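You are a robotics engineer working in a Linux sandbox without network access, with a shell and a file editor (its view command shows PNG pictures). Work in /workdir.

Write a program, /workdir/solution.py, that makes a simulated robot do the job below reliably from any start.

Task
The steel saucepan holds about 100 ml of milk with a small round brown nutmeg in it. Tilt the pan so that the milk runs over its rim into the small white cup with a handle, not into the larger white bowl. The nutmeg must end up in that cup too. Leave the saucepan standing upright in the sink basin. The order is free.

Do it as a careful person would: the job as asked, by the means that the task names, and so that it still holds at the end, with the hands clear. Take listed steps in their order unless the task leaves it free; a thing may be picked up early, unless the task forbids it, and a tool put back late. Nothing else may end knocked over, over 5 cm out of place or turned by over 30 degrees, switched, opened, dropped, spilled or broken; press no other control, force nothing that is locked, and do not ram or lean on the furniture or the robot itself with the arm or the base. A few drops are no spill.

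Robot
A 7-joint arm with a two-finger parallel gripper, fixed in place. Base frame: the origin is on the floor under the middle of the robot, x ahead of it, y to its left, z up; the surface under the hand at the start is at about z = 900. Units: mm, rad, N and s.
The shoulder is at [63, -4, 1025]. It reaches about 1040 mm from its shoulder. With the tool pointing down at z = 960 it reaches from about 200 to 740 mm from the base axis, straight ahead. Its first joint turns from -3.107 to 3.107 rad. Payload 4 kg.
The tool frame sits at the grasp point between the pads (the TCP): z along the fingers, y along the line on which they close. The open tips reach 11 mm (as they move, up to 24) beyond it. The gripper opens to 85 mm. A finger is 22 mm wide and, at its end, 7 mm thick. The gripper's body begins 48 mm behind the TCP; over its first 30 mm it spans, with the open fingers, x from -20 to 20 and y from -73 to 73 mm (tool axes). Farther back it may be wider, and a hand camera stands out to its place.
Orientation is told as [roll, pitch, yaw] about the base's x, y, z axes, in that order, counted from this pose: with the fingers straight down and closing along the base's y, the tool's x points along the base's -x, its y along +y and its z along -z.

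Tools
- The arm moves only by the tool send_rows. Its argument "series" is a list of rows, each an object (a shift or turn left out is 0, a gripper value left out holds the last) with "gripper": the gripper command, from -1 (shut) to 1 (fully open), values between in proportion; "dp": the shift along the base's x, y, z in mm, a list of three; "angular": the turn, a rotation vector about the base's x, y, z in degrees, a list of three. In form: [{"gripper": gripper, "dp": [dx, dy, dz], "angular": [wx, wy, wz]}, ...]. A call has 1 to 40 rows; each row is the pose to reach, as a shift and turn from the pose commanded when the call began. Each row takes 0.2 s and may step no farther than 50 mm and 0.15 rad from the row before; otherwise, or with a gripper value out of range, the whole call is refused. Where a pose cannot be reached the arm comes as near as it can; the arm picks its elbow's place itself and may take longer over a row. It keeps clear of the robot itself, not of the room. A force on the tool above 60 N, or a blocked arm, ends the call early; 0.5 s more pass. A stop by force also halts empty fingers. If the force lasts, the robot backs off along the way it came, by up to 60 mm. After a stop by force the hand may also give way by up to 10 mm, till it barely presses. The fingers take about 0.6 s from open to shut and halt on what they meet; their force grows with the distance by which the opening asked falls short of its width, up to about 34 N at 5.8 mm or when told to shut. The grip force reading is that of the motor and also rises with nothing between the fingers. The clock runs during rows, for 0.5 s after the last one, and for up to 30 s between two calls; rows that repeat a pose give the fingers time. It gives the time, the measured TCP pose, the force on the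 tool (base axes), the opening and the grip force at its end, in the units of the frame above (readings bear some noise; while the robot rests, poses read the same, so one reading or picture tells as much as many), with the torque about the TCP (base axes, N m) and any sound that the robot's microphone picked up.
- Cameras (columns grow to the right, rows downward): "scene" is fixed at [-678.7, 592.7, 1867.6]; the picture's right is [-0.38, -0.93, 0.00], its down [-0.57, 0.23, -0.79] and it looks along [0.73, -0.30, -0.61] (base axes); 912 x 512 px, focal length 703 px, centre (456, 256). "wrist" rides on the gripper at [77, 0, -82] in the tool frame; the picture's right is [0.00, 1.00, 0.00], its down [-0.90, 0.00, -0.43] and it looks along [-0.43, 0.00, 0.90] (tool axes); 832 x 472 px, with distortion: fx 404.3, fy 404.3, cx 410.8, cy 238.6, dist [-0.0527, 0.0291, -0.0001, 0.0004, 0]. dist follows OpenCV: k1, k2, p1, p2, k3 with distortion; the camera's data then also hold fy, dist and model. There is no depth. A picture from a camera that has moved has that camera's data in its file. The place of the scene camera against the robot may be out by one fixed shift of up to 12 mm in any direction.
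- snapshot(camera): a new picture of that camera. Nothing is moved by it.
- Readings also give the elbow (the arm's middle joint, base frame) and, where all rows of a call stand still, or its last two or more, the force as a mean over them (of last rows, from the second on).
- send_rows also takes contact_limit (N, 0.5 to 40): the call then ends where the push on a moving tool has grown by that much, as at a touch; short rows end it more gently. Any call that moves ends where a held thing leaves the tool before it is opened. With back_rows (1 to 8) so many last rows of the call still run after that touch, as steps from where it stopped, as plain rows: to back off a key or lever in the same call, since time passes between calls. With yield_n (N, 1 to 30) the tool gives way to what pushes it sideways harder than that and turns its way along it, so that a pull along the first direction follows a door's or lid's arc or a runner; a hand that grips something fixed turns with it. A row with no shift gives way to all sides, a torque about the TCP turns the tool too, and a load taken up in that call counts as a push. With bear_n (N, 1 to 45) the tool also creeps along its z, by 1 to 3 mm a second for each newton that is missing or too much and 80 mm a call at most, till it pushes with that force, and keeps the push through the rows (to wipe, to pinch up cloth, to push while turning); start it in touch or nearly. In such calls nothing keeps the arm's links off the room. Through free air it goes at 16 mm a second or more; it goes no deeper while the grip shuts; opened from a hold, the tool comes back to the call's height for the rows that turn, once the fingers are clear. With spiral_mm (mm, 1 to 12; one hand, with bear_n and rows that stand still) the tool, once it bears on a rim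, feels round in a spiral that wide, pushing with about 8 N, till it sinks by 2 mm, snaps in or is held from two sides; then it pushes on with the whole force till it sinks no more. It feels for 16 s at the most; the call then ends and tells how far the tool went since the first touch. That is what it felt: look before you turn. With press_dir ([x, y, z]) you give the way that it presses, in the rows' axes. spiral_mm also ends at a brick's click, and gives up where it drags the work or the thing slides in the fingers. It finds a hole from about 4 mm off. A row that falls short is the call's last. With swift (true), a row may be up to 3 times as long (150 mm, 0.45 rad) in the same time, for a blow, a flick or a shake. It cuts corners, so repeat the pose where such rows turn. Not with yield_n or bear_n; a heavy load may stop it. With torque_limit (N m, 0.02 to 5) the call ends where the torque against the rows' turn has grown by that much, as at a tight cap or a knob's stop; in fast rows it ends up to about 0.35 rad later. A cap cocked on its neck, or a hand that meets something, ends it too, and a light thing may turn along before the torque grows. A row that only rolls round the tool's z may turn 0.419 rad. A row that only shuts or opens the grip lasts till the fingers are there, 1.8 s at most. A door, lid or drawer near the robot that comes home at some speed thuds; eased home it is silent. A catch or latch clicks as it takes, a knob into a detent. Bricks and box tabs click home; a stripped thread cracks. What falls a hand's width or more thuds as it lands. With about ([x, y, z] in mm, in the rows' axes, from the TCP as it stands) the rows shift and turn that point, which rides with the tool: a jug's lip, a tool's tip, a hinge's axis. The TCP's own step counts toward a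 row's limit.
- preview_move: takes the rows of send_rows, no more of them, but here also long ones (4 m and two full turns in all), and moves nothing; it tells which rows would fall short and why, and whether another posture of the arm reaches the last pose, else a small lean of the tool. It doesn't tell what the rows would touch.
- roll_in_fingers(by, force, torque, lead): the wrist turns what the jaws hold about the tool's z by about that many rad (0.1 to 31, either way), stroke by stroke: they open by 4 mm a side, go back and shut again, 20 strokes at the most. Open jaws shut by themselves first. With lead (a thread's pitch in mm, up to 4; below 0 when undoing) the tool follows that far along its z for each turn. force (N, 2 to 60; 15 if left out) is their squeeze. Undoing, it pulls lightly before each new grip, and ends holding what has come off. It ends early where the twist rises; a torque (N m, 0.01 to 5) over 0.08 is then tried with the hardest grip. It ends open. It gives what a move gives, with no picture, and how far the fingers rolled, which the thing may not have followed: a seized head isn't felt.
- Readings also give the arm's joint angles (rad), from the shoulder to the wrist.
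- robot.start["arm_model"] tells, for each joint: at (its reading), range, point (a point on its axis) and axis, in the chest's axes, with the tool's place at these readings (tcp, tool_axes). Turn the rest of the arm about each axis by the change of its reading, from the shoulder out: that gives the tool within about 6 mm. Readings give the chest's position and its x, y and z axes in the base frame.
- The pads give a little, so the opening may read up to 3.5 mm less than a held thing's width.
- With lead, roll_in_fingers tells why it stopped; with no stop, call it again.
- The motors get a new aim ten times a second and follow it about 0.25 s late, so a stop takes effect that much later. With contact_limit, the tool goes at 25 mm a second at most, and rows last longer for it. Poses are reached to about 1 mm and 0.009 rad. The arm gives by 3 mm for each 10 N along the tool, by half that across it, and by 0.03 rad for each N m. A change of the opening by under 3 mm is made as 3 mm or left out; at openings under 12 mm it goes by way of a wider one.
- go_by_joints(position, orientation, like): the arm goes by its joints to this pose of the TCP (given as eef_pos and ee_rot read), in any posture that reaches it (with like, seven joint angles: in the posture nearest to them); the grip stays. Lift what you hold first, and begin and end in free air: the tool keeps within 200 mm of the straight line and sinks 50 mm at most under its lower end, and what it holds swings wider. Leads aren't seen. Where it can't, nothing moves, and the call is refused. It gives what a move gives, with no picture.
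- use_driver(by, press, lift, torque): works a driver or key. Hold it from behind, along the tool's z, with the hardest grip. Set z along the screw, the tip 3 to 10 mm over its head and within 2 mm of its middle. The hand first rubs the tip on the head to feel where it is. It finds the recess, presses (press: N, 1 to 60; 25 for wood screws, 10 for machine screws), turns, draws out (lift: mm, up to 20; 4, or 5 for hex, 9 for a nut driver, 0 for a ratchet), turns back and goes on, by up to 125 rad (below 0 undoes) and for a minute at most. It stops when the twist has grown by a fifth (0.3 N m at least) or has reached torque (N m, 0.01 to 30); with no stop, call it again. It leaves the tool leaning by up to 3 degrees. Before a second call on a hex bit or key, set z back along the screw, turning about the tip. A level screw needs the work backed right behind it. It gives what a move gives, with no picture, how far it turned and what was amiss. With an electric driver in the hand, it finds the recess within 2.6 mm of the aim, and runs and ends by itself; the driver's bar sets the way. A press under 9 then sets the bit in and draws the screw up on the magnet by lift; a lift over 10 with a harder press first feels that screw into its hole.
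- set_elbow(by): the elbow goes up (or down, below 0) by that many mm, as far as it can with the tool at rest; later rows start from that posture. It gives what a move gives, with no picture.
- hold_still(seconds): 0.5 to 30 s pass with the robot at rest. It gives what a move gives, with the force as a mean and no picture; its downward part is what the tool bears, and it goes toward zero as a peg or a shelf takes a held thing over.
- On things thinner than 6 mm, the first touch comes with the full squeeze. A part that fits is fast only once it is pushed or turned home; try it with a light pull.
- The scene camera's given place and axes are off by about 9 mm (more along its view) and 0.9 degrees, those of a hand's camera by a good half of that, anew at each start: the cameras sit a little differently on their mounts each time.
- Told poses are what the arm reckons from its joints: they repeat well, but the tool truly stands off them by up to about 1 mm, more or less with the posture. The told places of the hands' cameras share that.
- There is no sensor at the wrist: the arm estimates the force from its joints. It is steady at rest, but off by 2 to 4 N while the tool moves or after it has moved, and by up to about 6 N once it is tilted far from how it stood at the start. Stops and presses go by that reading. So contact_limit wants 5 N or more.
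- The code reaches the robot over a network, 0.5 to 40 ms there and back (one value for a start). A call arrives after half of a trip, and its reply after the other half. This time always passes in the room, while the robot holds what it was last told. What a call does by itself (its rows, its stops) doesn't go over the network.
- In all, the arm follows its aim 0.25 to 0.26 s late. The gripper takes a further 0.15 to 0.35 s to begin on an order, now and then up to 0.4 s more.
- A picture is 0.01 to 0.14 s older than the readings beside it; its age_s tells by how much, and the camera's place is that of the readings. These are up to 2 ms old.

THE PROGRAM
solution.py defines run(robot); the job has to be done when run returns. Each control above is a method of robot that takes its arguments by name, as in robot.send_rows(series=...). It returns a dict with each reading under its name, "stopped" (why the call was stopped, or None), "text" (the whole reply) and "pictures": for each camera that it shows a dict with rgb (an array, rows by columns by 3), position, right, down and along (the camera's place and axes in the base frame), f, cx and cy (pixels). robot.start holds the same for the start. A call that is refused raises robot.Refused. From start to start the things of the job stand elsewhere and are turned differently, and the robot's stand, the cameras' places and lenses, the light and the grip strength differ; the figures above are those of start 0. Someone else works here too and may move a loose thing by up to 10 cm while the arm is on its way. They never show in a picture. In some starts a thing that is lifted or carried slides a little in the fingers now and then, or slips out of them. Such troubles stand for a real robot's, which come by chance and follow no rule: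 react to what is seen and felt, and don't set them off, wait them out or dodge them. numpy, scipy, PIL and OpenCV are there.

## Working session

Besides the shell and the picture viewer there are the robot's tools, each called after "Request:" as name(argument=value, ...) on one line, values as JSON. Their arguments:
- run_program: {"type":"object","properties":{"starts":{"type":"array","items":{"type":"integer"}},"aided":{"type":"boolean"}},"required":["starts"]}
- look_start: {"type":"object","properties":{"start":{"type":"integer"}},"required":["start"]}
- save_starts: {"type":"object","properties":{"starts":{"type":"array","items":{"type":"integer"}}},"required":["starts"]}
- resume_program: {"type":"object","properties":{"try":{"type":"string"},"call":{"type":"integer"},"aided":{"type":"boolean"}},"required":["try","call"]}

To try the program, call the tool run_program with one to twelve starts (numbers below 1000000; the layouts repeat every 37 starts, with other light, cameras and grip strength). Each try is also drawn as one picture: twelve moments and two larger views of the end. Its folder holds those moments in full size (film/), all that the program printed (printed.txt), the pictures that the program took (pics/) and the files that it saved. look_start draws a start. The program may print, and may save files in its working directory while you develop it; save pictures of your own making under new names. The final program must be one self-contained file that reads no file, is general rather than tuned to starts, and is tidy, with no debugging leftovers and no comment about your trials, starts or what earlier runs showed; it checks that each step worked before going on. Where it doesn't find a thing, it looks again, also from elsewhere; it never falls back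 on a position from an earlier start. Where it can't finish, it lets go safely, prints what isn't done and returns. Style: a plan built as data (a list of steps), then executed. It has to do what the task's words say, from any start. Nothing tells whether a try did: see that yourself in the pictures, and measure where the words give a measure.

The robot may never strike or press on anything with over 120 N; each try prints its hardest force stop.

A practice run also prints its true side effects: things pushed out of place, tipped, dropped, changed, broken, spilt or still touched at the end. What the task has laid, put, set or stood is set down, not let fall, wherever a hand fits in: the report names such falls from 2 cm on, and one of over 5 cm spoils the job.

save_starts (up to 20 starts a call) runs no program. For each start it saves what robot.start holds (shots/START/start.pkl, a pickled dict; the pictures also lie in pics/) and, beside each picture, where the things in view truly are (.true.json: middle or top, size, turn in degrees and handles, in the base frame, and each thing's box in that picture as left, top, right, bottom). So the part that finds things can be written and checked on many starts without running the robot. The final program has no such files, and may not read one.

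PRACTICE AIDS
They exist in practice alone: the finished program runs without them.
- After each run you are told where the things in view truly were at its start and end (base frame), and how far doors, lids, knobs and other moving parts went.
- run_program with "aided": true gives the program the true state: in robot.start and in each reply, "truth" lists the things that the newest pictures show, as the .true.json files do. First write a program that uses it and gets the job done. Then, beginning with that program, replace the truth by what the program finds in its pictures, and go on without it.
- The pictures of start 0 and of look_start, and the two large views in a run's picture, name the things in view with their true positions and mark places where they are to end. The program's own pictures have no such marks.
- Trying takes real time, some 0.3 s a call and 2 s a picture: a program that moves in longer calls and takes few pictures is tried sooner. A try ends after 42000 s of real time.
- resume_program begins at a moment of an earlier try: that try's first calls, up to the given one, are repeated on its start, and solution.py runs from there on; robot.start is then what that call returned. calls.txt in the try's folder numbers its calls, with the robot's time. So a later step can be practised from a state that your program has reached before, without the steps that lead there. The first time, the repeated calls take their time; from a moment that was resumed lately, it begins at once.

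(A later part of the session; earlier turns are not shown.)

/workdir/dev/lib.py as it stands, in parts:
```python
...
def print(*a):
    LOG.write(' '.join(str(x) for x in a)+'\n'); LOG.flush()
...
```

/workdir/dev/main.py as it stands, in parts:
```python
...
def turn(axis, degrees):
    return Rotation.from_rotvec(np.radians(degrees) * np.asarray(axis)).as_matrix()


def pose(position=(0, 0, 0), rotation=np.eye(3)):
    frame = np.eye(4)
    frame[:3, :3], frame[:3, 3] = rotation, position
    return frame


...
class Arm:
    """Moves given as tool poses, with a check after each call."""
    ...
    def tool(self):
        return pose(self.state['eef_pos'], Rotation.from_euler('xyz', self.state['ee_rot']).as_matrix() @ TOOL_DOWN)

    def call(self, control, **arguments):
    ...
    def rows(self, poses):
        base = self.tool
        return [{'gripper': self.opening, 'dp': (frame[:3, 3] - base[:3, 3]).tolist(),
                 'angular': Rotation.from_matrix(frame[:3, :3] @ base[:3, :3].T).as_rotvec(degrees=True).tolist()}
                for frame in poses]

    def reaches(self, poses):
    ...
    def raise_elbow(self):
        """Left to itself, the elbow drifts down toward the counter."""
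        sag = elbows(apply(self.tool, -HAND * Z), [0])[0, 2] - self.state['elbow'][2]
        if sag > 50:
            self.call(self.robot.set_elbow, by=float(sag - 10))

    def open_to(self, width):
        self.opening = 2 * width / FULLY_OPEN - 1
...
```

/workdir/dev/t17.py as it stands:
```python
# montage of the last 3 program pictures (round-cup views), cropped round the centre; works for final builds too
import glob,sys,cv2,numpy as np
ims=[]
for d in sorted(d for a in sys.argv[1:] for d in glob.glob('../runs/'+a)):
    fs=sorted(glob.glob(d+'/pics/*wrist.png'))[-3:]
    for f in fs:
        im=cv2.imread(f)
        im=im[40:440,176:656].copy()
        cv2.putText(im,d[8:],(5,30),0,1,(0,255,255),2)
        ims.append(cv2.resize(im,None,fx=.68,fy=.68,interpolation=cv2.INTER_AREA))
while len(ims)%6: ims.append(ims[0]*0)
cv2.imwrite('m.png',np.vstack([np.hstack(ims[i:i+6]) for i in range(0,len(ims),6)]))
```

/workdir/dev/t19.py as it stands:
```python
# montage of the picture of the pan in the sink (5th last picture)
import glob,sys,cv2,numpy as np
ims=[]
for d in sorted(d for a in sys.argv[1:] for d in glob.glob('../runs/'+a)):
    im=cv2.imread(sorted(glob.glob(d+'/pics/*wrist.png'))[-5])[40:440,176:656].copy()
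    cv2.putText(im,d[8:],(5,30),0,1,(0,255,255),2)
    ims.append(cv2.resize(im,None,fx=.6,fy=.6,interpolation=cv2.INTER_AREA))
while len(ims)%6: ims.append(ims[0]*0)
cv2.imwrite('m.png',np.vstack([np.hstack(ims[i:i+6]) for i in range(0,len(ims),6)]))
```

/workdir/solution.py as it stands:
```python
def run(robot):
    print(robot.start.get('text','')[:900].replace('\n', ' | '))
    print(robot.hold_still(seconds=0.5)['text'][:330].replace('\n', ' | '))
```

Request:
resume_program(try="048_start256", call=100)

```text
start 256: the program ran to its end; ended at 164 s after 1 calls; force stops 0; side effects: saucepan is still touched; picture: runs/051_start256/film.png
truly, at the start (base frame, mm): saucepan middle [300.0, 230.0, 940.0], turned 180.0 degrees; cup middle [422.0, -5.0, 935.0], turned 8.0 degrees; sink bowl inside top [440.0, 590.0, 732.0], turned -90.0 degrees; nutmeg middle [372.0, 230.0, 913.0], turned -90.0 degrees; soap dispenser pump middle [540.0, 90.0, 1058.0], slid to -0.0 (shut 0.0, open 13.0); lid middle [600.0, 190.0, 984.0], turned -90.0 degrees; soap dispenser middle [540.0, 80.0, 968.0], turned -90.0 degrees; honey jar middle [600.0, 190.0, 944.0], turned -90.0 degrees; sponge middle [600.0, 300.0, 916.0]; tap spout middle [597.0, 590.0, 1174.0], turned to 0.0 degrees (shut 0.0, open 60.0)
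truly, at the end (base frame, mm): saucepan middle [428.0, 584.0, 980.0], turned -111.0 degrees; cup middle [422.0, -5.0, 935.0], turned 8.0 degrees; sink bowl inside top [440.0, 590.0, 732.0], turned -90.0 degrees; pink cloth middle [202.0, 629.0, 908.0], its own corners [[172.0, 810.0, 903.0], [175.0, 452.0, 903.0], [175.0, 451.0, 909.0], [175.0, 804.0, 909.0]], 60% lying open; tap spout middle [597.0, 590.0, 1174.0], turned to 0.0 degrees (shut 0.0, open 60.0); tap lever middle [675.0, 531.0, 974.0], turned to 0.0 degrees (shut 0.0, open 40.0); plug middle [669.0, 765.0, 918.0], turned -90.0 degrees; sponge middle [600.0, 300.0, 916.0]; lid middle [600.0, 190.0, 984.0], turned -90.0 degrees; honey jar middle [600.0, 190.0, 944.0], turned -90.0 degrees
truly, parts that move: soap dispenser pump slides from 0 (shut) to 13 (open) mm: -0 at the start, -0 to -0 on the way, -0 at the end; tap spout turns from 0 (shut) to 60 (open) degrees: 0 at the start, 0 to 0 on the way, 0 at the end; tap lever turns from 0 (shut) to 40 (open) degrees: 0 at the start, 0 to 0 on the way, 0 at the end
time: 163.3 | eef_pos: [417.0, 571.3, 993.4] | ee_rot: [0.002, 0.384, -1.92] | ft_force: [-1.8, 0.8, -6.1] | wrist_torque: [-0.19, -0.13, 0.05] | gripper_width: 21.6 | grasp_force: 24.3 | joint angles: [0.651, 0.745, -0.665, 1.15, 0.459, 0.998, -0.047] | elbow: [288.9, 166.0, 1336.9] | chest position: [-0.1, 0.3, 1024.8] | chest axes: [[1.0, 0.0, 0.0001], [0.0, 1.0, -0.0002], [-0.0001, 0.0002, 1.0]]
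time: 164.3 | eef_pos: [422.6, 570.6, 1000.7] | ee_rot: [0.005, 0.398, -1.929] | ft_force: [-0.9, -1.3, -3.5] | mean force: [-0.91, -1.3, -3.43] | wrist_torque: [-0.11, 0.03, -0.06] | gripper_width: 21.6 | grasp_force: 25.6 | joint angles: [0.712, 0.702, -0.506, 1.152, 0.318, 0.967, 0.033] | elbow: [268.0, 170.9, 1348.0] | chest position: [0.0, 0.2
```

```bash
cd /workdir/dev; grep -h -B1 -A3 '^ELBOW' ../runs/035_start21[2-5]/log.txt | grep -v -E '^(ELBOW|--| look|SLIDE|LOC)' | cut -c1-110 | head -24
```

```text
  st 44.4 ('by', 172.14884173925748) [297.9, -231.5, 1131.2] [0.004, 0.585, -2.096] F [0.8, 0.2, -0.3] w 85.1 
  st 47.4 rows12 [408.5, -128.8, 1138.4] [-0.002, 0.305, -3.14] F [0.7, -0.3, 0.5] w 85.1 q [0.974, 0.469, 2.1
  st 51.9 ('by', 213.96860156706134) [297.5, -24.8, 1130.5] [0.001, 0.584, 2.096] F [2.4, -0.3, -0.8] w 85.1 q
STEP look_round_cup 51.9 cpu 0.27 offset [4.3, -3.8, 0.5] cuperr [-0.5, -2.0]
  st 56.0 rows17 [315.0, -453.8, 1222.4] [-0.001, 0.443, 3.138] F [1.2, -0.9, 0.3] w 85.1 q [1.466, -0.457, 2.
  st 77.5 ('by', 70.68402066350768) [365.7, 69.7, 1223.1] [0.001, 0.445, -3.138] F [1.5, -0.4, -0.1] w 85.1 q 
  st 85.2 ('position', [365.80284304334094, 70.00000000000001, 1222.8386522290727]) [365.6, 69.9, 1222.9] [-0.
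  st 87.3 rows8 [305.3, 129.4, 1119.5] [0.007, 0.531, 3.14] F [1.7, -0.9, -0.7] w 85.1 q [0.033, -0.464, -0.47
  st 41.3 ('by', 145.36066220036037) [328.6, -156.0, 1130.0] [-0.003, 0.583, -2.096] F [1.5, 0.5, 1.0] w 85.2 
  st 44.6 rows12 [439.9, -52.4, 1140.0] [0.007, 0.307, -3.136] F [-0.3, 1.0, 0.0] w 85.2 q [0.016, -0.063, 0.1
  st 54.5 ('by', 59.405174127076634) [363.9, -379.0, 1223.0] [-0.002, 0.445, 3.142] F [0.7, 2.3, 1.4] w 85.2 q
  st 55.9 rows4 [431.0, -353.2, 1222.8] [-0.001, 0.443, 3.141] F [0.2, 2.0, 1.5] w 85.2 q [1.524, -0.4, 2.108,
  st 68.7 ('by', 41.59820993598851) [480.1, -54.1, 1222.9] [0.0, 0.443, -3.136] F [0.6, 2.2, 1.2] w 85.2 q [1.
  st 70.1 rows4 [481.3, -16.2, 1222.8] [0.0, 0.443, 3.136] F [-0.1, 0.6, -1.7] w 85.2 q [1.491, 0.326, 2.096, 
  st 78.2 ('by', 61.17623939302075) [365.6, 70.5, 1222.6] [-0.003, 0.438, 3.135] F [0.6, 1.2, 0.1] w 85.2 q [1
  st 86.1 ('position', [365.80284304334094, 70.00000000000001, 1222.8386522290727]) [365.9, 69.7, 1222.9] [-0.
  st 88.2 rows8 [353.3, 180.3, 1120.2] [0.002, 0.537, -3.133] F [0.3, 1.1, 0.6] w 85.2 q [-0.052, -0.278, -0.6
  st 155.8 ('by', 168.11917070665936) [421.2, 162.1, 979.4] [0.005, 0.333, 1.915] F [-0.7, 1.0, -3.2] w 21.6 q
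STEP pour_nutmeg 155.8 cpu 3.5 offset [1.8, 4.0, 1.9] cuperr [1.8, 1.2]
  st 191.9 ('by', 224.3500165735329) [330.0, -155.8, 1130.0] [0.0, 0.585, -2.093] F [-0.5, 1.5, 0.1] w 84.8 q 
TROUBLE check_nutmeg it lies beside the cup
  st 193.1 rows2 [329.9, -156.1, 1130.7] [0.0, 0.585, -2.093] F [-0.4, 1.5, 1.0] w 84.8 q [-1.976, 0.3, -1.239
  st 55.2 ('by', 122.4053715074383) [400.9, -380.2, 1223.1] [0.004, 0.445, -3.138] F [-1.0, -2.9, 1.0] w 85.3 
  st 56.6 rows4 [467.3, -355.6, 1222.2] [0.004, 0.443, -3.14] F [-2.5, -1.8, 0.5] w 85.3 q [1.682, -0.45, 2.17
```

```bash
cd /workdir/dev && python3 - <<'EOF'
s = open('main.py').read()
def sub(a, b):
    global s
    assert s.count(a) == 1, (s.count(a), a)
    s = s.replace(a, b)
sub('''        base = self.tool
        return [{'gripper': self.opening, 'dp': (frame[:3, 3] - base[:3, 3]).tolist(),
                 'angular': Rotation.from_matrix(frame[:3, :3] @ base[:3, :3].T).as_rotvec(degrees=True).tolist()}
                for frame in poses]
''', '''        """Rows that lead through the poses; past a half turn, the turn is counted on in the same sense."""
        base, spin, rows = self.tool, np.zeros(3), []
        for frame in poses:
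            short = Rotation.from_matrix(frame[:3, :3] @ base[:3, :3].T).as_rotvec(degrees=True)
            long = short * (1 - 360 / max(np.linalg.norm(short), 1e-9))
            spin = long if np.linalg.norm(long - spin) < np.linalg.norm(short - spin) else short
            rows.append({'gripper': self.opening, 'dp': (frame - base)[:3, 3].tolist(), 'angular': spin.tolist()})
        return rows
''')
sub('''        """Left to itself, the elbow drifts down toward the counter."""
''', '''        """Left to itself, the elbow drifts down toward the counter. The hand needs a moment to settle after."""
''')
sub('''            self.call(self.robot.set_elbow, by=float(sag - 10))
''', '''            self.call(self.robot.set_elbow, by=float(sag - 10))
            self.call(self.robot.hold_still, seconds=0.5)
''')
open('main.py', 'w').write(s)
EOF
python3 - <<'EOF'
import numpy as np, main as m
class R: start={'eef_pos':[400,100,1000],'ee_rot':[0,0.35,1.19]}
a=m.Arm(R)
print(np.round([r['angular'] for r in a.rows([m.pose(a.tool[:3,3], m.turn(m.Z,d)@a.tool[:3,:3]) for d in (0,1e-12,5,90,175,182,200,170,20,0)])],1).tolist())
print(a.rows([m.pose((1,2,3))@a.tool]))
EOF
awk 'length>120' main.py | wc -l; cp main.py main_v7.py; cp main.py ../solution.py; md5sum ../solution.py; python3 t17.py '048*' && python3 -c "
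import cv2; im=cv2.imread('m.png'); cv2.imwrite('m17.png', cv2.resize(im,None,fx=.8,fy=.8,interpolation=cv2.INTER_AREA))"
```

```text
[[0.0, 0.0, 0.0], [0.0, 0.0, 0.0], [0.0, -0.0, 5.0], [0.0, -0.0, 90.0], [0.0, 0.0, 175.0], [0.0, 0.0, 182.0], [0.0, 0.0, 200.0], [0.0, 0.0, 170.0], [-0.0, -0.0, 20.0], [0.0, 0.0, 0.0]]
[{'gripper': 1.0, 'dp': [1.0, 2.0, 3.0], 'angular': [0.0, 0.0, 0.0]}]
0
5c545df240f87f9c1addfabba304e8a5  ../solution.py
```

View /workdir/dev/m17.png

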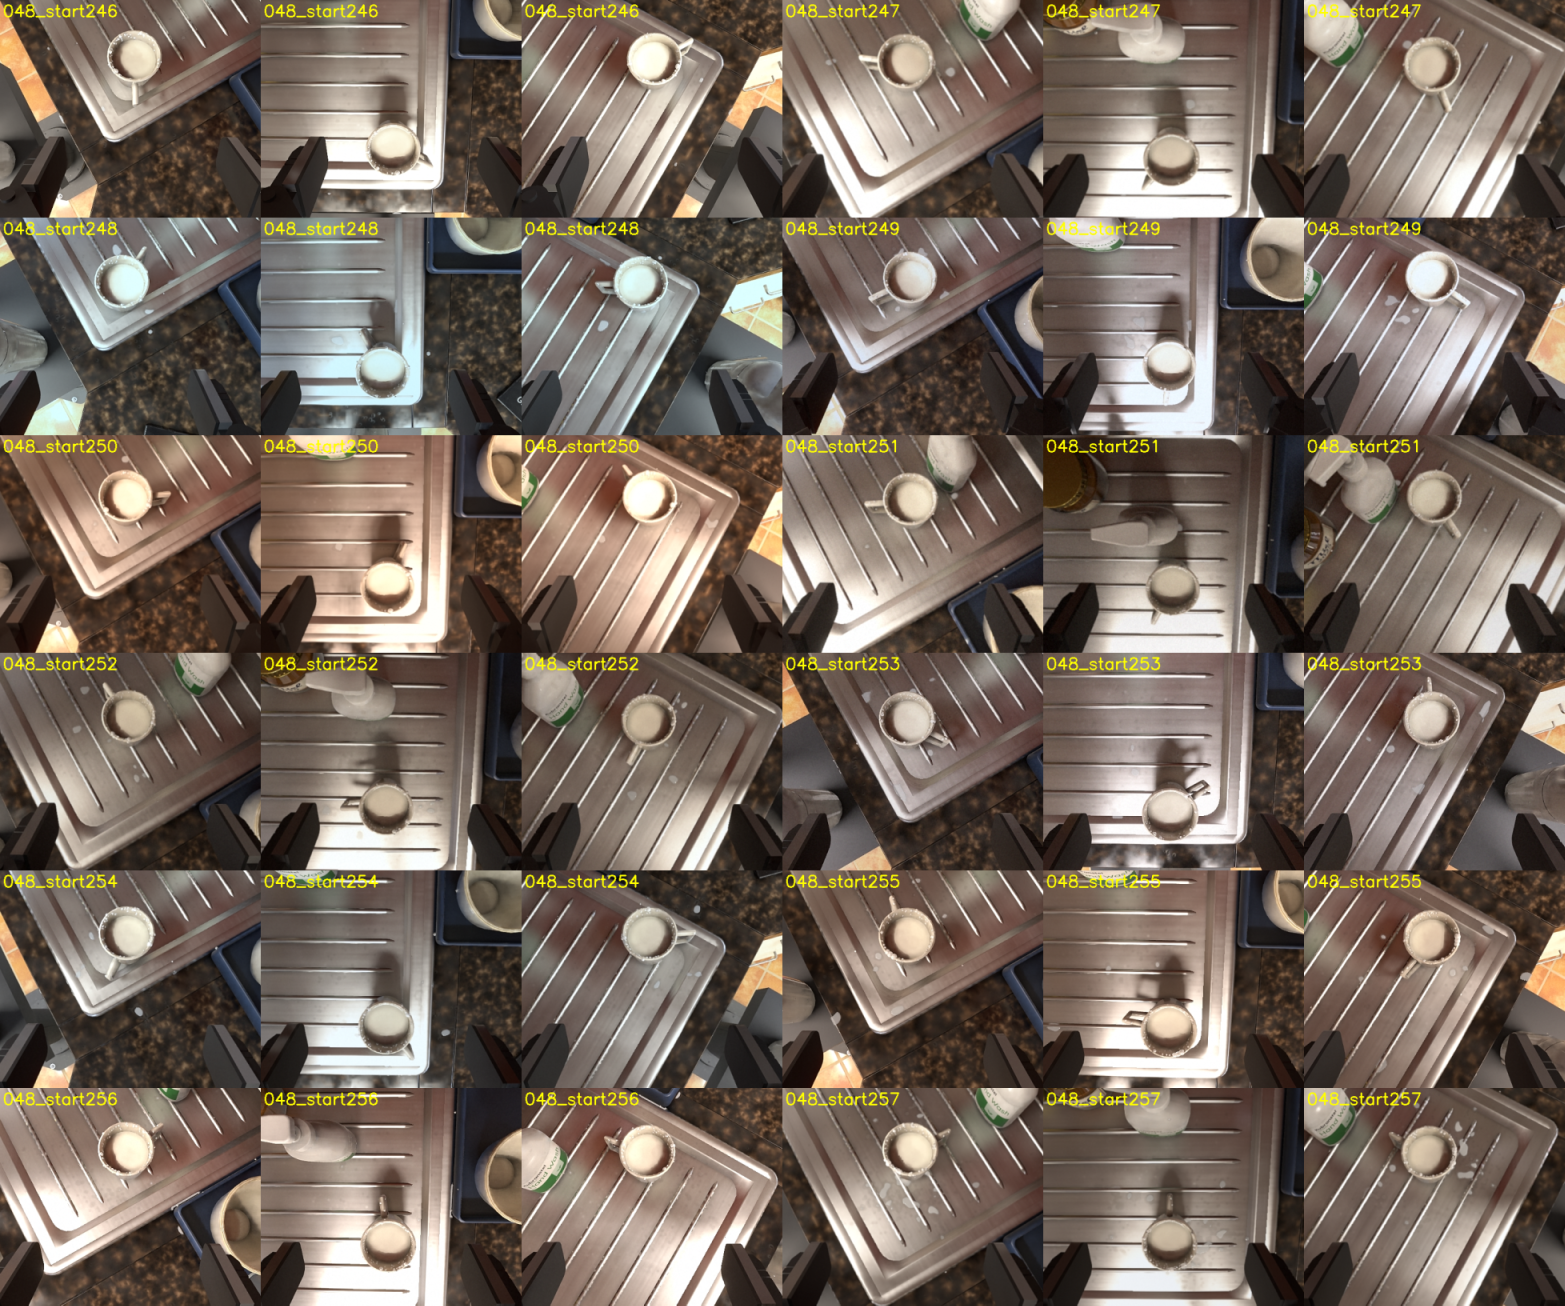

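Request:
run_program(starts=[258,259,260,261,262,263,264,265,266,286,292,293])

```text
start 258: the program ran to its end; ended at 207 s after 127 calls; force stops 0; side effects: none; picture: runs/052_start258/film.png
truly, at the start (base frame, mm): saucepan middle [300.0, 230.0, 940.0], turned 180.0 degrees; cup middle [288.0, 50.0, 935.0], turned -155.0 degrees; sink bowl inside top [440.0, 590.0, 732.0], turned -90.0 degrees; nutmeg middle [372.0, 230.0, 913.0], turned -90.0 degrees; soap dispenser pump middle [540.0, 90.0, 1058.0], slid to -0.0 (shut 0.0, open 13.0); pink cloth middle [202.0, 629.0, 908.0], its own corners [[172.0, 810.0, 903.0], [175.0, 452.0, 903.0], [175.0, 451.0, 909.0], [175.0, 804.0, 909.0]], 60% lying open; lid middle [600.0, 190.0, 984.0], turned -90.0 degrees; soap dispenser middle [540.0, 80.0, 968.0], turned -90.0 degrees
truly, at the end (base frame, mm): saucepan middle [423.0, 584.0, 772.0], turned -110.0 degrees; cup middle [288.0, 50.0, 935.0], turned -155.0 degrees; sink bowl inside top [440.0, 590.0, 732.0], turned -90.0 degrees; soap dispenser pump middle [540.0, 90.0, 1058.0], slid to -0.0 (shut 0.0, open 13.0); soap dispenser middle [540.0, 80.0, 968.0], turned -90.0 degrees; lid middle [600.0, 190.0, 984.0], turned -90.0 degrees; honey jar middle [600.0, 190.0, 944.0], turned -90.0 degrees; sponge middle [600.0, 300.0, 916.0]
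truly, parts that move: soap dispenser pump slides from 0 (shut) to 13 (open) mm: -0 at the start, -0 to -0 on the way, -0 at the end; tap spout turns from 0 (shut) to 60 (open) degrees: 0 at the start, 0 to 0 on the way, 0 at the end; tap lever turns from 0 (shut) to 40 (open) degrees: 0 at the start, 0 to 0 on the way, 0 at the end; hob power key slides from 0 (shut) to 2 (open) mm: -0 at the start, -0 to -0 on the way, -0 at the end; hob minus key slides from 0 (shut) to 2 (open) mm: -0 at the start, -0 to -0 on the way, -0 at the end
Done: the milk and the nutmeg are poured, and the pan stands in the sink.

start 259: the program ran to its end; ended at 205 s after 123 calls; force stops 0; side effects: none; picture: runs/052_start259/film.png
truly, at the start (base frame, mm): saucepan middle [300.0, 230.0, 940.0], turned 180.0 degrees; cup middle [290.0, 15.0, 935.0], turned -104.0 degrees; sink bowl inside top [440.0, 590.0, 732.0], turned -90.0 degrees; nutmeg middle [372.0, 230.0, 913.0], turned -90.0 degrees; soap dispenser pump middle [540.0, 90.0, 1058.0], slid to -0.0 (shut 0.0, open 13.0); lid middle [600.0, 190.0, 984.0], turned -90.0 degrees; soap dispenser middle [540.0, 80.0, 968.0], turned -90.0 degrees; honey jar middle [600.0, 190.0, 944.0], turned -90.0 degrees; sponge middle [600.0, 300.0, 916.0]; tap spout middle [597.0, 590.0, 1174.0], turned to 0.0 degrees (shut 0.0, open 60.0)
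truly, at the end (base frame, mm): saucepan middle [421.0, 582.0, 772.0], turned -110.0 degrees; cup middle [290.0, 15.0, 935.0], turned -104.0 degrees; sink bowl inside top [440.0, 590.0, 732.0], turned -90.0 degrees; soap dispenser pump middle [540.0, 90.0, 1058.0], slid to -0.0 (shut 0.0, open 13.0); soap dispenser middle [540.0, 80.0, 968.0], turned -90.0 degrees; lid middle [600.0, 190.0, 984.0], turned -90.0 degrees; honey jar middle [600.0, 190.0, 944.0], turned -90.0 degrees
truly, parts that move: soap dispenser pump slides from 0 (shut) to 13 (open) mm: -0 at the start, -0 to -0 on the way, -0 at the end; tap spout turns from 0 (shut) to 60 (open) degrees: 0 at the start, 0 to 0 on the way, 0 at the end; tap lever turns from 0 (shut) to 40 (open) degrees: 0 at the start, 0 to 0 on the way, 0 at the end; hob power key slides from 0 (shut) to 2 (open) mm: -0 at the start, -0 to -0 on the way, -0 at the end; hob minus key slides from 0 (shut) to 2 (open) mm: -0 at the start, -0 to -0 on the way, -0 at the end
Done: the milk and the nutmeg are poured, and the pan stands in the sink.

start 260: the program ran to its end; ended at 210 s after 129 calls; force stops 0; side effects: none; picture: runs/052_start260/film.png
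truly, at the start (base frame, mm): saucepan middle [300.0, 130.0, 940.0], turned -180.0 degrees; cup middle [339.0, -36.0, 935.0], turned -51.0 degrees; sink bowl inside top [440.0, 490.0, 732.0], turned -90.0 degrees; nutmeg middle [371.0, 130.0, 913.0], turned -90.0 degrees; soap dispenser pump middle [540.0, -10.0, 1058.0], slid to -0.0 (shut 0.0, open 13.0); lid middle [600.0, 90.0, 984.0], turned -90.0 degrees; soap dispenser middle [540.0, -20.0, 968.0], turned -90.0 degrees; honey jar middle [600.0, 90.0, 944.0], turned -90.0 degrees; sponge middle [600.0, 200.0, 916.0]; tap spout middle [597.0, 490.0, 1174.0], turned to 0.0 degrees (shut 0.0, open 60.0)
truly, at the end (base frame, mm): saucepan middle [416.0, 487.0, 772.0], turned -111.0 degrees; cup middle [339.0, -36.0, 935.0], turned -51.0 degrees; sink bowl inside top [440.0, 490.0, 732.0], turned -90.0 degrees; soap dispenser pump middle [540.0, -10.0, 1058.0], slid to -0.0 (shut 0.0, open 13.0); soap dispenser middle [540.0, -20.0, 968.0], turned -90.0 degrees; lid middle [600.0, 90.0, 984.0], turned -90.0 degrees; honey jar middle [600.0, 90.0, 944.0], turned -90.0 degrees; sponge middle [600.0, 200.0, 916.0]
truly, parts that move: soap dispenser pump slides from 0 (shut) to 13 (open) mm: -0 at the start, -0 to -0 on the way, -0 at the end; tap spout turns from 0 (shut) to 60 (open) degrees: 0 at the start, 0 to 0 on the way, 0 at the end; tap lever turns from 0 (shut) to 40 (open) degrees: 0 at the start, 0 to 0 on the way, 0 at the end; paper roll turns from 0 (shut) to 360 (open) degrees: 0 at the start, 0 to 0 on the way, 0 at the end; hob power key slides from 0 (shut) to 2 (open) mm: -0 at the start, -0 to -0 on the way, -0 at the end; hob minus key slides from 0 (shut) to 2 (open) mm: -0 at the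 start, -0 to -0 on the way, -0 at the end
Done: the milk and the nutmeg are poured, and the pan stands in the sink.

start 261: the program ran to its end; ended at 283 s after 184 calls; force stops 0; side effects: none; picture: runs/052_start261/film.png
truly, at the start (base frame, mm): saucepan middle [350.0, 180.0, 940.0], turned 180.0 degrees; cup middle [316.0, 36.0, 935.0], turned 145.0 degrees; sink bowl inside top [490.0, 540.0, 732.0], turned -90.0 degrees; nutmeg middle [422.0, 180.0, 913.0], turned -90.0 degrees; soap dispenser pump middle [590.0, 40.0, 1058.0], slid to -0.0 (shut 0.0, open 13.0); soap dispenser middle [590.0, 30.0, 968.0], turned -90.0 degrees; lid middle [650.0, 140.0, 984.0], turned -90.0 degrees; honey jar middle [650.0, 140.0, 944.0], turned -90.0 degrees; sponge middle [650.0, 250.0, 916.0]; bowl middle [550.0, -221.0, 949.0], turned -90.0 degrees; cutlery drawer middle [423.0, -34.0, 767.0], slid to 0.0 (shut 0.0, open 343.0)
truly, at the end (base frame, mm): saucepan middle [470.0, 535.0, 772.0], turned -109.0 degrees; cup middle [316.0, 36.0, 935.0], turned 145.0 degrees; sink bowl inside top [490.0, 540.0, 732.0], turned -90.0 degrees; soap dispenser pump middle [590.0, 40.0, 1058.0], slid to -0.0 (shut 0.0, open 13.0); soap dispenser middle [590.0, 30.0, 968.0], turned -90.0 degrees; lid middle [650.0, 140.0, 984.0], turned -90.0 degrees; cutlery drawer middle [423.0, -34.0, 767.0], slid to 0.0 (shut 0.0, open 343.0); honey jar middle [650.0, 140.0, 944.0], turned -90.0 degrees
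truly, parts that move: soap dispenser pump slides from 0 (shut) to 13 (open) mm: -0 at the start, -0 to -0 on the way, -0 at the end; cutlery drawer slides from 0 (shut) to 343 (open) mm: 0 at the start, 0 to 0 on the way, 0 at the end; tap spout turns from 0 (shut) to 60 (open) degrees: 0 at the start, 0 to 0 on the way, 0 at the end; tap lever turns from 0 (shut) to 40 (open) degrees: 0 at the start, 0 to 0 on the way, 0 at the end; hob power key slides from 0 (shut) to 2 (open) mm: -0 at the start, -0 to -0 on the way, -0 at the end; hob minus key slides from 0 (shut) to 2 (open) mm: -0 at the start, -0 to -0 on the way, -0 at the end; paper roll turns from 0 (shut) to 360 (open) degrees: 0 at the start, 0 to 0 on the way, 0 at the end; left sink door turns from 0 (shut) to 100 (open) degrees: 0 at the start, 0 to 0 on the way, 0 at the end
Could not grip the pan: the robot refused a move (it found no way there; nothing moved).
Done: the milk and the nutmeg are poured, and the pan stands in the sink.

start 262: the program ran to its end; ended at 186 s after 119 calls; force stops 0; side effects: none; picture: runs/052_start262/film.png
truly, at the start (base frame, mm): saucepan middle [400.0, 130.0, 940.0], turned 180.0 degrees; cup middle [536.0, -40.0, 935.0], turned -10.0 degrees; sink bowl inside top [540.0, 490.0, 732.0], turned -90.0 degrees; nutmeg middle [471.0, 130.0, 913.0], turned -90.0 degrees; pink cloth middle [302.0, 529.0, 908.0], its own corners [[272.0, 710.0, 903.0], [275.0, 352.0, 903.0], [275.0, 351.0, 909.0], [274.0, 704.0, 909.0]], 60% lying open
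truly, at the end (base frame, mm): saucepan middle [520.0, 488.0, 772.0], turned -109.0 degrees; cup middle [536.0, -40.0, 935.0], turned -10.0 degrees; sink bowl inside top [540.0, 490.0, 732.0], turned -90.0 degrees; soap dispenser pump middle [640.0, -10.0, 1058.0], slid to -0.0 (shut 0.0, open 13.0); soap dispenser middle [640.0, -20.0, 969.0], turned -90.0 degrees; lid middle [700.0, 90.0, 984.0], turned -90.0 degrees; honey jar middle [700.0, 90.0, 944.0], turned -90.0 degrees; sponge middle [700.0, 200.0, 916.0]; bowl middle [600.0, -271.0, 949.0], turned -90.0 degrees
truly, parts that move: soap dispenser pump slides from 0 (shut) to 13 (open) mm: -0 at the start, -0 to -0 on the way, -0 at the end; tap spout turns from 0 (shut) to 60 (open) degrees: 0 at the start, 0 to 0 on the way, 0 at the end; hob power key slides from 0 (shut) to 2 (open) mm: -0 at the start, -0 to -0 on the way, -0 at the end; hob minus key slides from 0 (shut) to 2 (open) mm: -0 at the start, -0 to -0 on the way, -0 at the end
Done: the milk and the nutmeg are poured, and the pan stands in the sink.

start 263: the program ran to its end; ended at 198 s after 123 calls; force stops 0; side effects: none; picture: runs/052_start263/film.png
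truly, at the start (base frame, mm): saucepan middle [350.0, 130.0, 940.0], turned 180.0 degrees; cup middle [476.0, -127.0, 935.0], turned -2.0 degrees; sink bowl inside top [490.0, 490.0, 732.0], turned -90.0 degrees; nutmeg middle [421.0, 130.0, 913.0], turned -90.0 degrees; bowl middle [550.0, -271.0, 949.0], turned -90.0 degrees; soap dispenser pump middle [590.0, -10.0, 1058.0], slid to -0.0 (shut 0.0, open 13.0); glass middle [535.0, -370.0, 964.0], turned -90.0 degrees; glass middle [535.0, -455.0, 964.0], turned -90.0 degrees; soap dispenser middle [590.0, -20.0, 968.0], turned -90.0 degrees; draining tray middle [610.0, -355.0, 917.0], turned -90.0 degrees
truly, at the end (base frame, mm): saucepan middle [469.0, 485.0, 772.0], turned -108.0 degrees; cup middle [476.0, -127.0, 935.0], turned -2.0 degrees; soap dispenser pump middle [590.0, -10.0, 1058.0], slid to -0.0 (shut 0.0, open 13.0); soap dispenser middle [590.0, -20.0, 968.0], turned -90.0 degrees; lid middle [650.0, 90.0, 984.0], turned -90.0 degrees; honey jar middle [650.0, 90.0, 944.0], turned -90.0 degrees; bowl middle [550.0, -271.0, 949.0], turned -90.0 degrees; cutlery drawer middle [423.0, -84.0, 767.0], slid to 0.0 (shut 0.0, open 343.0); sponge middle [650.0, 200.0, 916.0]; glass middle [535.0, -370.0, 964.0], turned -90.0 degrees
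truly, parts that move: soap dispenser pump slides from 0 (shut) to 13 (open) mm: -0 at the start, -0 to -0 on the way, -0 at the end; cutlery drawer slides from 0 (shut) to 343 (open) mm: 0 at the start, 0 to 0 on the way, 0 at the end; tap spout turns from 0 (shut) to 60 (open) degrees: 0 at the start, 0 to 0 on the way, 0 at the end; tap lever turns from 0 (shut) to 40 (open) degrees: 0 at the start, 0 to 0 on the way, 0 at the end; paper roll turns from 0 (shut) to 360 (open) degrees: 0 at the start, 0 to 0 on the way, 0 at the end; hob plus key slides from 0 (shut) to 2 (open) mm: -0 at the start, -0 to -0 on the way, -0 at the end; hob power key slides from 0 (shut) to 2 (open) mm: -0 at the start, -0 to -0 on the way, -0 at the end; second drawer slides from 0 (shut) to 343 (open) mm: 0 at the start, 0 to 0 on the way, 0 at the end
Done: the milk and the nutmeg are poured, and the pan stands in the sink.

start 264: the program ran to its end; ended at 187 s after 121 calls; force stops 0; side effects: none; picture: runs/052_start264/film.png
truly, at the start (base frame, mm): saucepan middle [350.0, 180.0, 940.0], turned 180.0 degrees; cup middle [370.0, 51.0, 935.0], turned -178.0 degrees; sink bowl inside top [490.0, 540.0, 732.0], turned -90.0 degrees; nutmeg middle [422.0, 180.0, 913.0], turned -90.0 degrees; soap dispenser pump middle [590.0, 40.0, 1058.0], slid to -0.0 (shut 0.0, open 13.0); lid middle [650.0, 140.0, 984.0], turned -90.0 degrees; soap dispenser middle [590.0, 30.0, 968.0], turned -90.0 degrees; honey jar middle [650.0, 140.0, 944.0], turned -90.0 degrees; sponge middle [650.0, 250.0, 916.0]; tap spout middle [647.0, 540.0, 1174.0], turned to 0.0 degrees (shut 0.0, open 60.0)
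truly, at the end (base frame, mm): saucepan middle [467.0, 536.0, 772.0], turned -109.0 degrees; cup middle [370.0, 51.0, 935.0], turned -178.0 degrees; sink bowl inside top [490.0, 540.0, 732.0], turned -90.0 degrees; soap dispenser pump middle [590.0, 40.0, 1058.0], slid to -0.0 (shut 0.0, open 13.0); soap dispenser middle [590.0, 30.0, 968.0], turned -90.0 degrees; lid middle [650.0, 140.0, 984.0], turned -90.0 degrees; honey jar middle [650.0, 140.0, 944.0], turned -90.0 degrees; sponge middle [650.0, 250.0, 916.0]
truly, parts that move: soap dispenser pump slides from 0 (shut) to 13 (open) mm: -0 at the start, -0 to -0 on the way, -0 at the end; tap spout turns from 0 (shut) to 60 (open) degrees: 0 at the start, 0 to 0 on the way, 0 at the end; tap lever turns from 0 (shut) to 40 (open) degrees: 0 at the start, 0 to 0 on the way, 0 at the end; hob power key slides from 0 (shut) to 2 (open) mm: -0 at the start, -0 to -0 on the way, -0 at the end; hob minus key slides from 0 (shut) to 2 (open) mm: -0 at the start, -0 to -0 on the way, -0 at the end
Done: the milk and the nutmeg are poured, and the pan stands in the sink.

start 265: the program ran to its end; ended at 190 s after 119 calls; force stops 0; side effects: none; picture: runs/052_start265/film.png
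truly, at the start (base frame, mm): saucepan middle [400.0, 180.0, 940.0], turned 180.0 degrees; cup middle [547.0, 50.0, 935.0], turned -2.0 degrees; sink bowl inside top [540.0, 540.0, 732.0], turned -90.0 degrees; nutmeg middle [472.0, 180.0, 913.0], turned -90.0 degrees; soap dispenser pump middle [640.0, 40.0, 1058.0], slid to -0.0 (shut 0.0, open 13.0); bowl middle [600.0, -221.0, 949.0], turned -90.0 degrees; glass middle [585.0, -320.0, 964.0], turned -90.0 degrees; soap dispenser middle [640.0, 30.0, 968.0], turned -90.0 degrees; hob power key middle [230.0, -414.0, 906.0], slid to -0.0 (shut 0.0, open 2.0); glass middle [585.0, -405.0, 964.0], turned -90.0 degrees; cutlery drawer middle [473.0, -34.0, 767.0], slid to 0.0 (shut 0.0, open 343.0); draining tray middle [660.0, -305.0, 917.0], turned -90.0 degrees
truly, at the end (base frame, mm): saucepan middle [520.0, 537.0, 772.0], turned -109.0 degrees; cup middle [547.0, 50.0, 935.0], turned -2.0 degrees; sink bowl inside top [540.0, 540.0, 732.0], turned -90.0 degrees; soap dispenser pump middle [640.0, 40.0, 1058.0], slid to -0.0 (shut 0.0, open 13.0); lid middle [700.0, 140.0, 984.0], turned -90.0 degrees; soap dispenser middle [640.0, 30.0, 968.0], turned -90.0 degrees; honey jar middle [700.0, 140.0, 944.0], turned -90.0 degrees; sponge middle [700.0, 250.0, 916.0]; cutlery drawer middle [473.0, -34.0, 767.0], slid to 0.0 (shut 0.0, open 343.0); bowl middle [600.0, -221.0, 949.0], turned -90.0 degrees
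truly, parts that move: soap dispenser pump slides from 0 (shut) to 13 (open) mm: -0 at the start, -0 to -0 on the way, -0 at the end; hob power key slides from 0 (shut) to 2 (open) mm: -0 at the start, -0 to -0 on the way, -0 at the end; cutlery drawer slides from 0 (shut) to 343 (open) mm: 0 at the start, 0 to 0 on the way, 0 at the end; tap spout turns from 0 (shut) to 60 (open) degrees: 0 at the start, 0 to 0 on the way, 0 at the end; tap lever turns from 0 (shut) to 40 (open) degrees: 0 at the start, 0 to 0 on the way, 0 at the end; second drawer slides from 0 (shut) to 343 (open) mm: 0 at the start, 0 to 0 on the way, 0 at the end; paper roll turns from 0 (shut) to 360 (open) degrees: 0 at the start, 0 to 0 on the way, 0 at the end; right sink door turns from 0 (shut) to 100 (open) degrees: 0 at the start, 0 to 0 on the way, 0 at the end
Done: the milk and the nutmeg are poured, and the pan stands in the sink.

start 266: the program ran to its end; ended at 200 s after 125 calls; force stops 0; side effects: none; picture: runs/052_start266/film.png
truly, at the start (base frame, mm): saucepan middle [350.0, 130.0, 940.0], turned 180.0 degrees; cup middle [438.0, -52.0, 935.0], turned 80.0 degrees; sink bowl inside top [490.0, 490.0, 732.0], turned -90.0 degrees; nutmeg middle [421.0, 130.0, 913.0], turned -90.0 degrees; soap dispenser pump middle [590.0, -10.0, 1058.0], slid to -0.0 (shut 0.0, open 13.0); soap dispenser middle [590.0, -20.0, 968.0], turned -90.0 degrees; bowl middle [550.0, -271.0, 949.0], turned -90.0 degrees; glass middle [535.0, -370.0, 964.0], turned -90.0 degrees; lid middle [650.0, 90.0, 984.0], turned -90.0 degrees; honey jar middle [650.0, 90.0, 944.0], turned -90.0 degrees; draining tray middle [610.0, -355.0, 917.0], turned -90.0 degrees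; glass middle [535.0, -455.0, 964.0], turned -90.0 degrees
truly, at the end (base frame, mm): saucepan middle [466.0, 487.0, 772.0], turned -109.0 degrees; cup middle [438.0, -52.0, 935.0], turned 80.0 degrees; sink bowl inside top [490.0, 490.0, 732.0], turned -90.0 degrees; soap dispenser pump middle [590.0, -10.0, 1058.0], slid to -0.0 (shut 0.0, open 13.0); soap dispenser middle [590.0, -20.0, 968.0], turned -90.0 degrees; lid middle [650.0, 90.0, 984.0], turned -90.0 degrees; honey jar middle [650.0, 90.0, 944.0], turned -90.0 degrees; sponge middle [650.0, 200.0, 916.0]; cutlery drawer middle [423.0, -84.0, 767.0], slid to 0.0 (shut 0.0, open 343.0); bowl middle [550.0, -271.0, 949.0], turned -90.0 degrees
truly, parts that move: soap dispenser pump slides from 0 (shut) to 13 (open) mm: -0 at the start, -0 to -0 on the way, -0 at the end; tap spout turns from 0 (shut) to 60 (open) degrees: 0 at the start, 0 to 0 on the way, 0 at the end; tap lever turns from 0 (shut) to 40 (open) degrees: 0 at the start, 0 to 0 on the way, 0 at the end; hob power key slides from 0 (shut) to 2 (open) mm: -0 at the start, -0 to -0 on the way, -0 at the end; hob minus key slides from 0 (shut) to 2 (open) mm: -0 at the start, -0 to -0 on the way, -0 at the end; cutlery drawer slides from 0 (shut) to 343 (open) mm: 0 at the start, 0 to 0 on the way, 0 at the end
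Done: the milk and the nutmeg are poured, and the pan stands in the sink.

start 286: the program ran to its end; ended at 203 s after 123 calls; force stops 0; side effects: none; picture: runs/052_start286/film.png
truly, at the start (base frame, mm): saucepan middle [300.0, 130.0, 940.0], turned 180.0 degrees; cup middle [342.0, -125.0, 935.0], turned 175.0 degrees; sink bowl inside top [440.0, 490.0, 732.0], turned -90.0 degrees; nutmeg middle [371.0, 130.0, 913.0], turned -90.0 degrees; tap spout middle [597.0, 490.0, 1174.0], turned to 0.0 degrees (shut 0.0, open 60.0); lid middle [600.0, 90.0, 984.0], turned -90.0 degrees; sponge middle [600.0, 200.0, 916.0]; soap dispenser pump middle [540.0, -10.0, 1058.0], slid to -0.0 (shut 0.0, open 13.0); honey jar middle [600.0, 90.0, 944.0], turned -90.0 degrees; pink cloth middle [202.0, 529.0, 908.0], its own corners [[172.0, 710.0, 903.0], [175.0, 352.0, 903.0], [175.0, 351.0, 909.0], [174.0, 704.0, 909.0]], 60% lying open; tap lever middle [675.0, 431.0, 974.0], turned to 0.0 degrees (shut 0.0, open 40.0); soap dispenser middle [540.0, -20.0, 968.0], turned -90.0 degrees
truly, at the end (base frame, mm): saucepan middle [423.0, 481.0, 772.0], turned -109.0 degrees; cup middle [342.0, -125.0, 935.0], turned 175.0 degrees; sink bowl inside top [440.0, 490.0, 732.0], turned -90.0 degrees; soap dispenser pump middle [540.0, -10.0, 1058.0], slid to -0.0 (shut 0.0, open 13.0); soap dispenser middle [540.0, -20.0, 968.0], turned -90.0 degrees; lid middle [600.0, 90.0, 984.0], turned -90.0 degrees; honey jar middle [600.0, 90.0, 944.0], turned -90.0 degrees; sponge middle [600.0, 200.0, 916.0]
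truly, parts that move: tap spout turns from 0 (shut) to 60 (open) degrees: 0 at the start, 0 to 0 on the way, 0 at the end; soap dispenser pump slides from 0 (shut) to 13 (open) mm: -0 at the start, -0 to -0 on the way, -0 at the end; tap lever turns from 0 (shut) to 40 (open) degrees: 0 at the start, 0 to 0 on the way, 0 at the end; hob power key slides from 0 (shut) to 2 (open) mm: -0 at the start, -0 to -0 on the way, -0 at the end; hob minus key slides from 0 (shut) to 2 (open) mm: -0 at the start, -0 to -0 on the way, -0 at the end
Done: the milk and the nutmeg are poured, and the pan stands in the sink.

start 292: the program ran to its end; ended at 207 s after 127 calls; force stops 0; side effects: none; picture: runs/052_start292/film.png
truly, at the start (base frame, mm): saucepan middle [300.0, 180.0, 940.0], turned -180.0 degrees; cup middle [325.0, -42.0, 935.0], turned 81.0 degrees; sink bowl inside top [440.0, 540.0, 732.0], turned -90.0 degrees; nutmeg middle [371.0, 180.0, 913.0], turned -90.0 degrees; soap dispenser pump middle [540.0, 40.0, 1058.0], slid to -0.0 (shut 0.0, open 13.0); soap dispenser middle [540.0, 30.0, 968.0], turned -90.0 degrees; lid middle [600.0, 140.0, 984.0], turned -90.0 degrees; honey jar middle [600.0, 140.0, 944.0], turned -90.0 degrees; sponge middle [600.0, 250.0, 916.0]; bowl middle [500.0, -221.0, 949.0], turned -90.0 degrees
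truly, at the end (base frame, mm): saucepan middle [418.0, 534.0, 772.0], turned -111.0 degrees; cup middle [325.0, -42.0, 935.0], turned 81.0 degrees; sink bowl inside top [440.0, 540.0, 732.0], turned -90.0 degrees; soap dispenser pump middle [540.0, 40.0, 1058.0], slid to -0.0 (shut 0.0, open 13.0); soap dispenser middle [540.0, 30.0, 968.0], turned -90.0 degrees; lid middle [600.0, 140.0, 984.0], turned -90.0 degrees; bowl middle [500.0, -221.0, 949.0], turned -90.0 degrees; honey jar middle [600.0, 140.0, 944.0], turned -90.0 degrees; sponge middle [600.0, 250.0, 916.0]
truly, parts that move: soap dispenser pump slides from 0 (shut) to 13 (open) mm: -0 at the start, -0 to -0 on the way, -0 at the end; tap spout turns from 0 (shut) to 60 (open) degrees: 0 at the start, 0 to 0 on the way, 0 at the end; tap lever turns from 0 (shut) to 40 (open) degrees: 0 at the start, 0 to 0 on the way, 0 at the end; hob power key slides from 0 (shut) to 2 (open) mm: -0 at the start, -0 to -0 on the way, -0 at the end; hob minus key slides from 0 (shut) to 2 (open) mm: -0 at the start, -0 to -0 on the way, -0 at the end; hob plus key slides from 0 (shut) to 2 (open) mm: -0 at the start, -0 to -0 on the way, -0 at the end; hob one zone key slides from 0 (shut) to 2 (open) mm: -0 at the start, -0 to -0 on the way, -0 at the end
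Done: the milk and the nutmeg are poured, and the pan stands in the sink.

start 293: the program ran to its end; ended at 195 s after 123 calls; force stops 0; side effects: none; picture: runs/052_start293/film.png
truly, at the start (base frame, mm): saucepan middle [300.0, 230.0, 940.0], turned 180.0 degrees; cup middle [422.0, -5.0, 935.0], turned 8.0 degrees; sink bowl inside top [440.0, 590.0, 732.0], turned -90.0 degrees; nutmeg middle [372.0, 230.0, 913.0], turned -90.0 degrees; soap dispenser pump middle [540.0, 90.0, 1058.0], slid to -0.0 (shut 0.0, open 13.0); lid middle [600.0, 190.0, 984.0], turned -90.0 degrees; soap dispenser middle [540.0, 80.0, 968.0], turned -90.0 degrees; honey jar middle [600.0, 190.0, 944.0], turned -90.0 degrees; sponge middle [600.0, 300.0, 916.0]; bowl middle [500.0, -171.0, 949.0], turned -90.0 degrees; cutlery drawer middle [373.0, 16.0, 767.0], slid to 0.0 (shut 0.0, open 343.0)
truly, at the end (base frame, mm): saucepan middle [422.0, 587.0, 772.0], turned -111.0 degrees; cup middle [422.0, -5.0, 935.0], turned 8.0 degrees; sink bowl inside top [440.0, 590.0, 732.0], turned -90.0 degrees; soap dispenser pump middle [540.0, 90.0, 1058.0], slid to -0.0 (shut 0.0, open 13.0); soap dispenser middle [540.0, 80.0, 968.0], turned -90.0 degrees; lid middle [600.0, 190.0, 984.0], turned -90.0 degrees; honey jar middle [600.0, 190.0, 944.0], turned -90.0 degrees; bowl middle [500.0, -171.0, 949.0], turned -90.0 degrees; cutlery drawer middle [373.0, 16.0, 767.0], slid to 0.0 (shut 0.0, open 343.0); sponge middle [600.0, 300.0, 916.0]; glass middle [485.0, -270.0, 964.0], turned -90.0 degrees
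truly, parts that move: soap dispenser pump slides from 0 (shut) to 13 (open) mm: -0 at the start, -0 to -0 on the way, -0 at the end; cutlery drawer slides from 0 (shut) to 343 (open) mm: 0 at the start, 0 to 0 on the way, 0 at the end; tap spout turns from 0 (shut) to 60 (open) degrees: 0 at the start, 0 to 0 on the way, 0 at the end; tap lever turns from 0 (shut) to 40 (open) degrees: 0 at the start, 0 to 0 on the way, 0 at the end; hob minus key slides from 0 (shut) to 2 (open) mm: -0 at the start, -0 to -0 on the way, -0 at the end; hob plus key slides from 0 (shut) to 2 (open) mm: -0 at the start, -0 to -0 on the way, -0 at the end; hob power key slides from 0 (shut) to 2 (open) mm: -0 at the start, -0 to -0 on the way, -0 at the end; second drawer slides from 0 (shut) to 343 (open) mm: 0 at the start, 0 to 0 on the way, 0 at the end
Done: the milk and the nutmeg are poured, and the pan stands in the sink.
```

```bash
cd /workdir/dev; python3 t17.py '052*' && cp m.png a.png && python3 t19.py '052*' && python3 -c "
import cv2,numpy as np
a=cv2.imread('a.png'); b=cv2.imread('m.png')
a=cv2.resize(a,None,fx=.8,fy=.8,interpolation=cv2.INTER_AREA); b=cv2.resize(b,(a.shape[1],int(b.shape[0]*a.shape[1]/b.shape[1])),interpolation=cv2.INTER_AREA)
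cv2.imwrite('m17.png', np.vstack([a,b]))"; for d in ../runs/052*; do echo -n "$(basename $d):$(tail -1 $d/calls.txt | cut -d' ' -f1) "; done; cat t15.py
```

```text
052_start258:127 052_start259:123 052_start260:129 052_start261:183 052_start262:119 052_start263:123 052_start264:121 052_start265:119 052_start266:125 052_start286:123 052_start292:127 052_start293:123 import pickle,glob,sys,numpy as np,os
for d in sorted(d for a in sys.argv[1:] for d in glob.glob('../runs/'+a)):
    fs=sorted(glob.glob(d+'/snap*check_milk.pkl'))
    if not fs: print(d[8:],'-'); continue
    T={t['name']:t for f in fs for t in pickle.load(open(f,'rb'))['truth']}
    if 'nutmeg' not in T: print(d[8:],'no truth'); continue
    y=np.radians(T['cup']['yaw']); c=np.array(T['cup']['centre'][:2])-15.5*np.array([np.cos(y),np.sin(y)])
    r=np.linalg.norm(T['nutmeg']['centre'][:2]-c)
    print(d[8:],'in' if r<26 else 'MISS',round(r),end=' | ')
```

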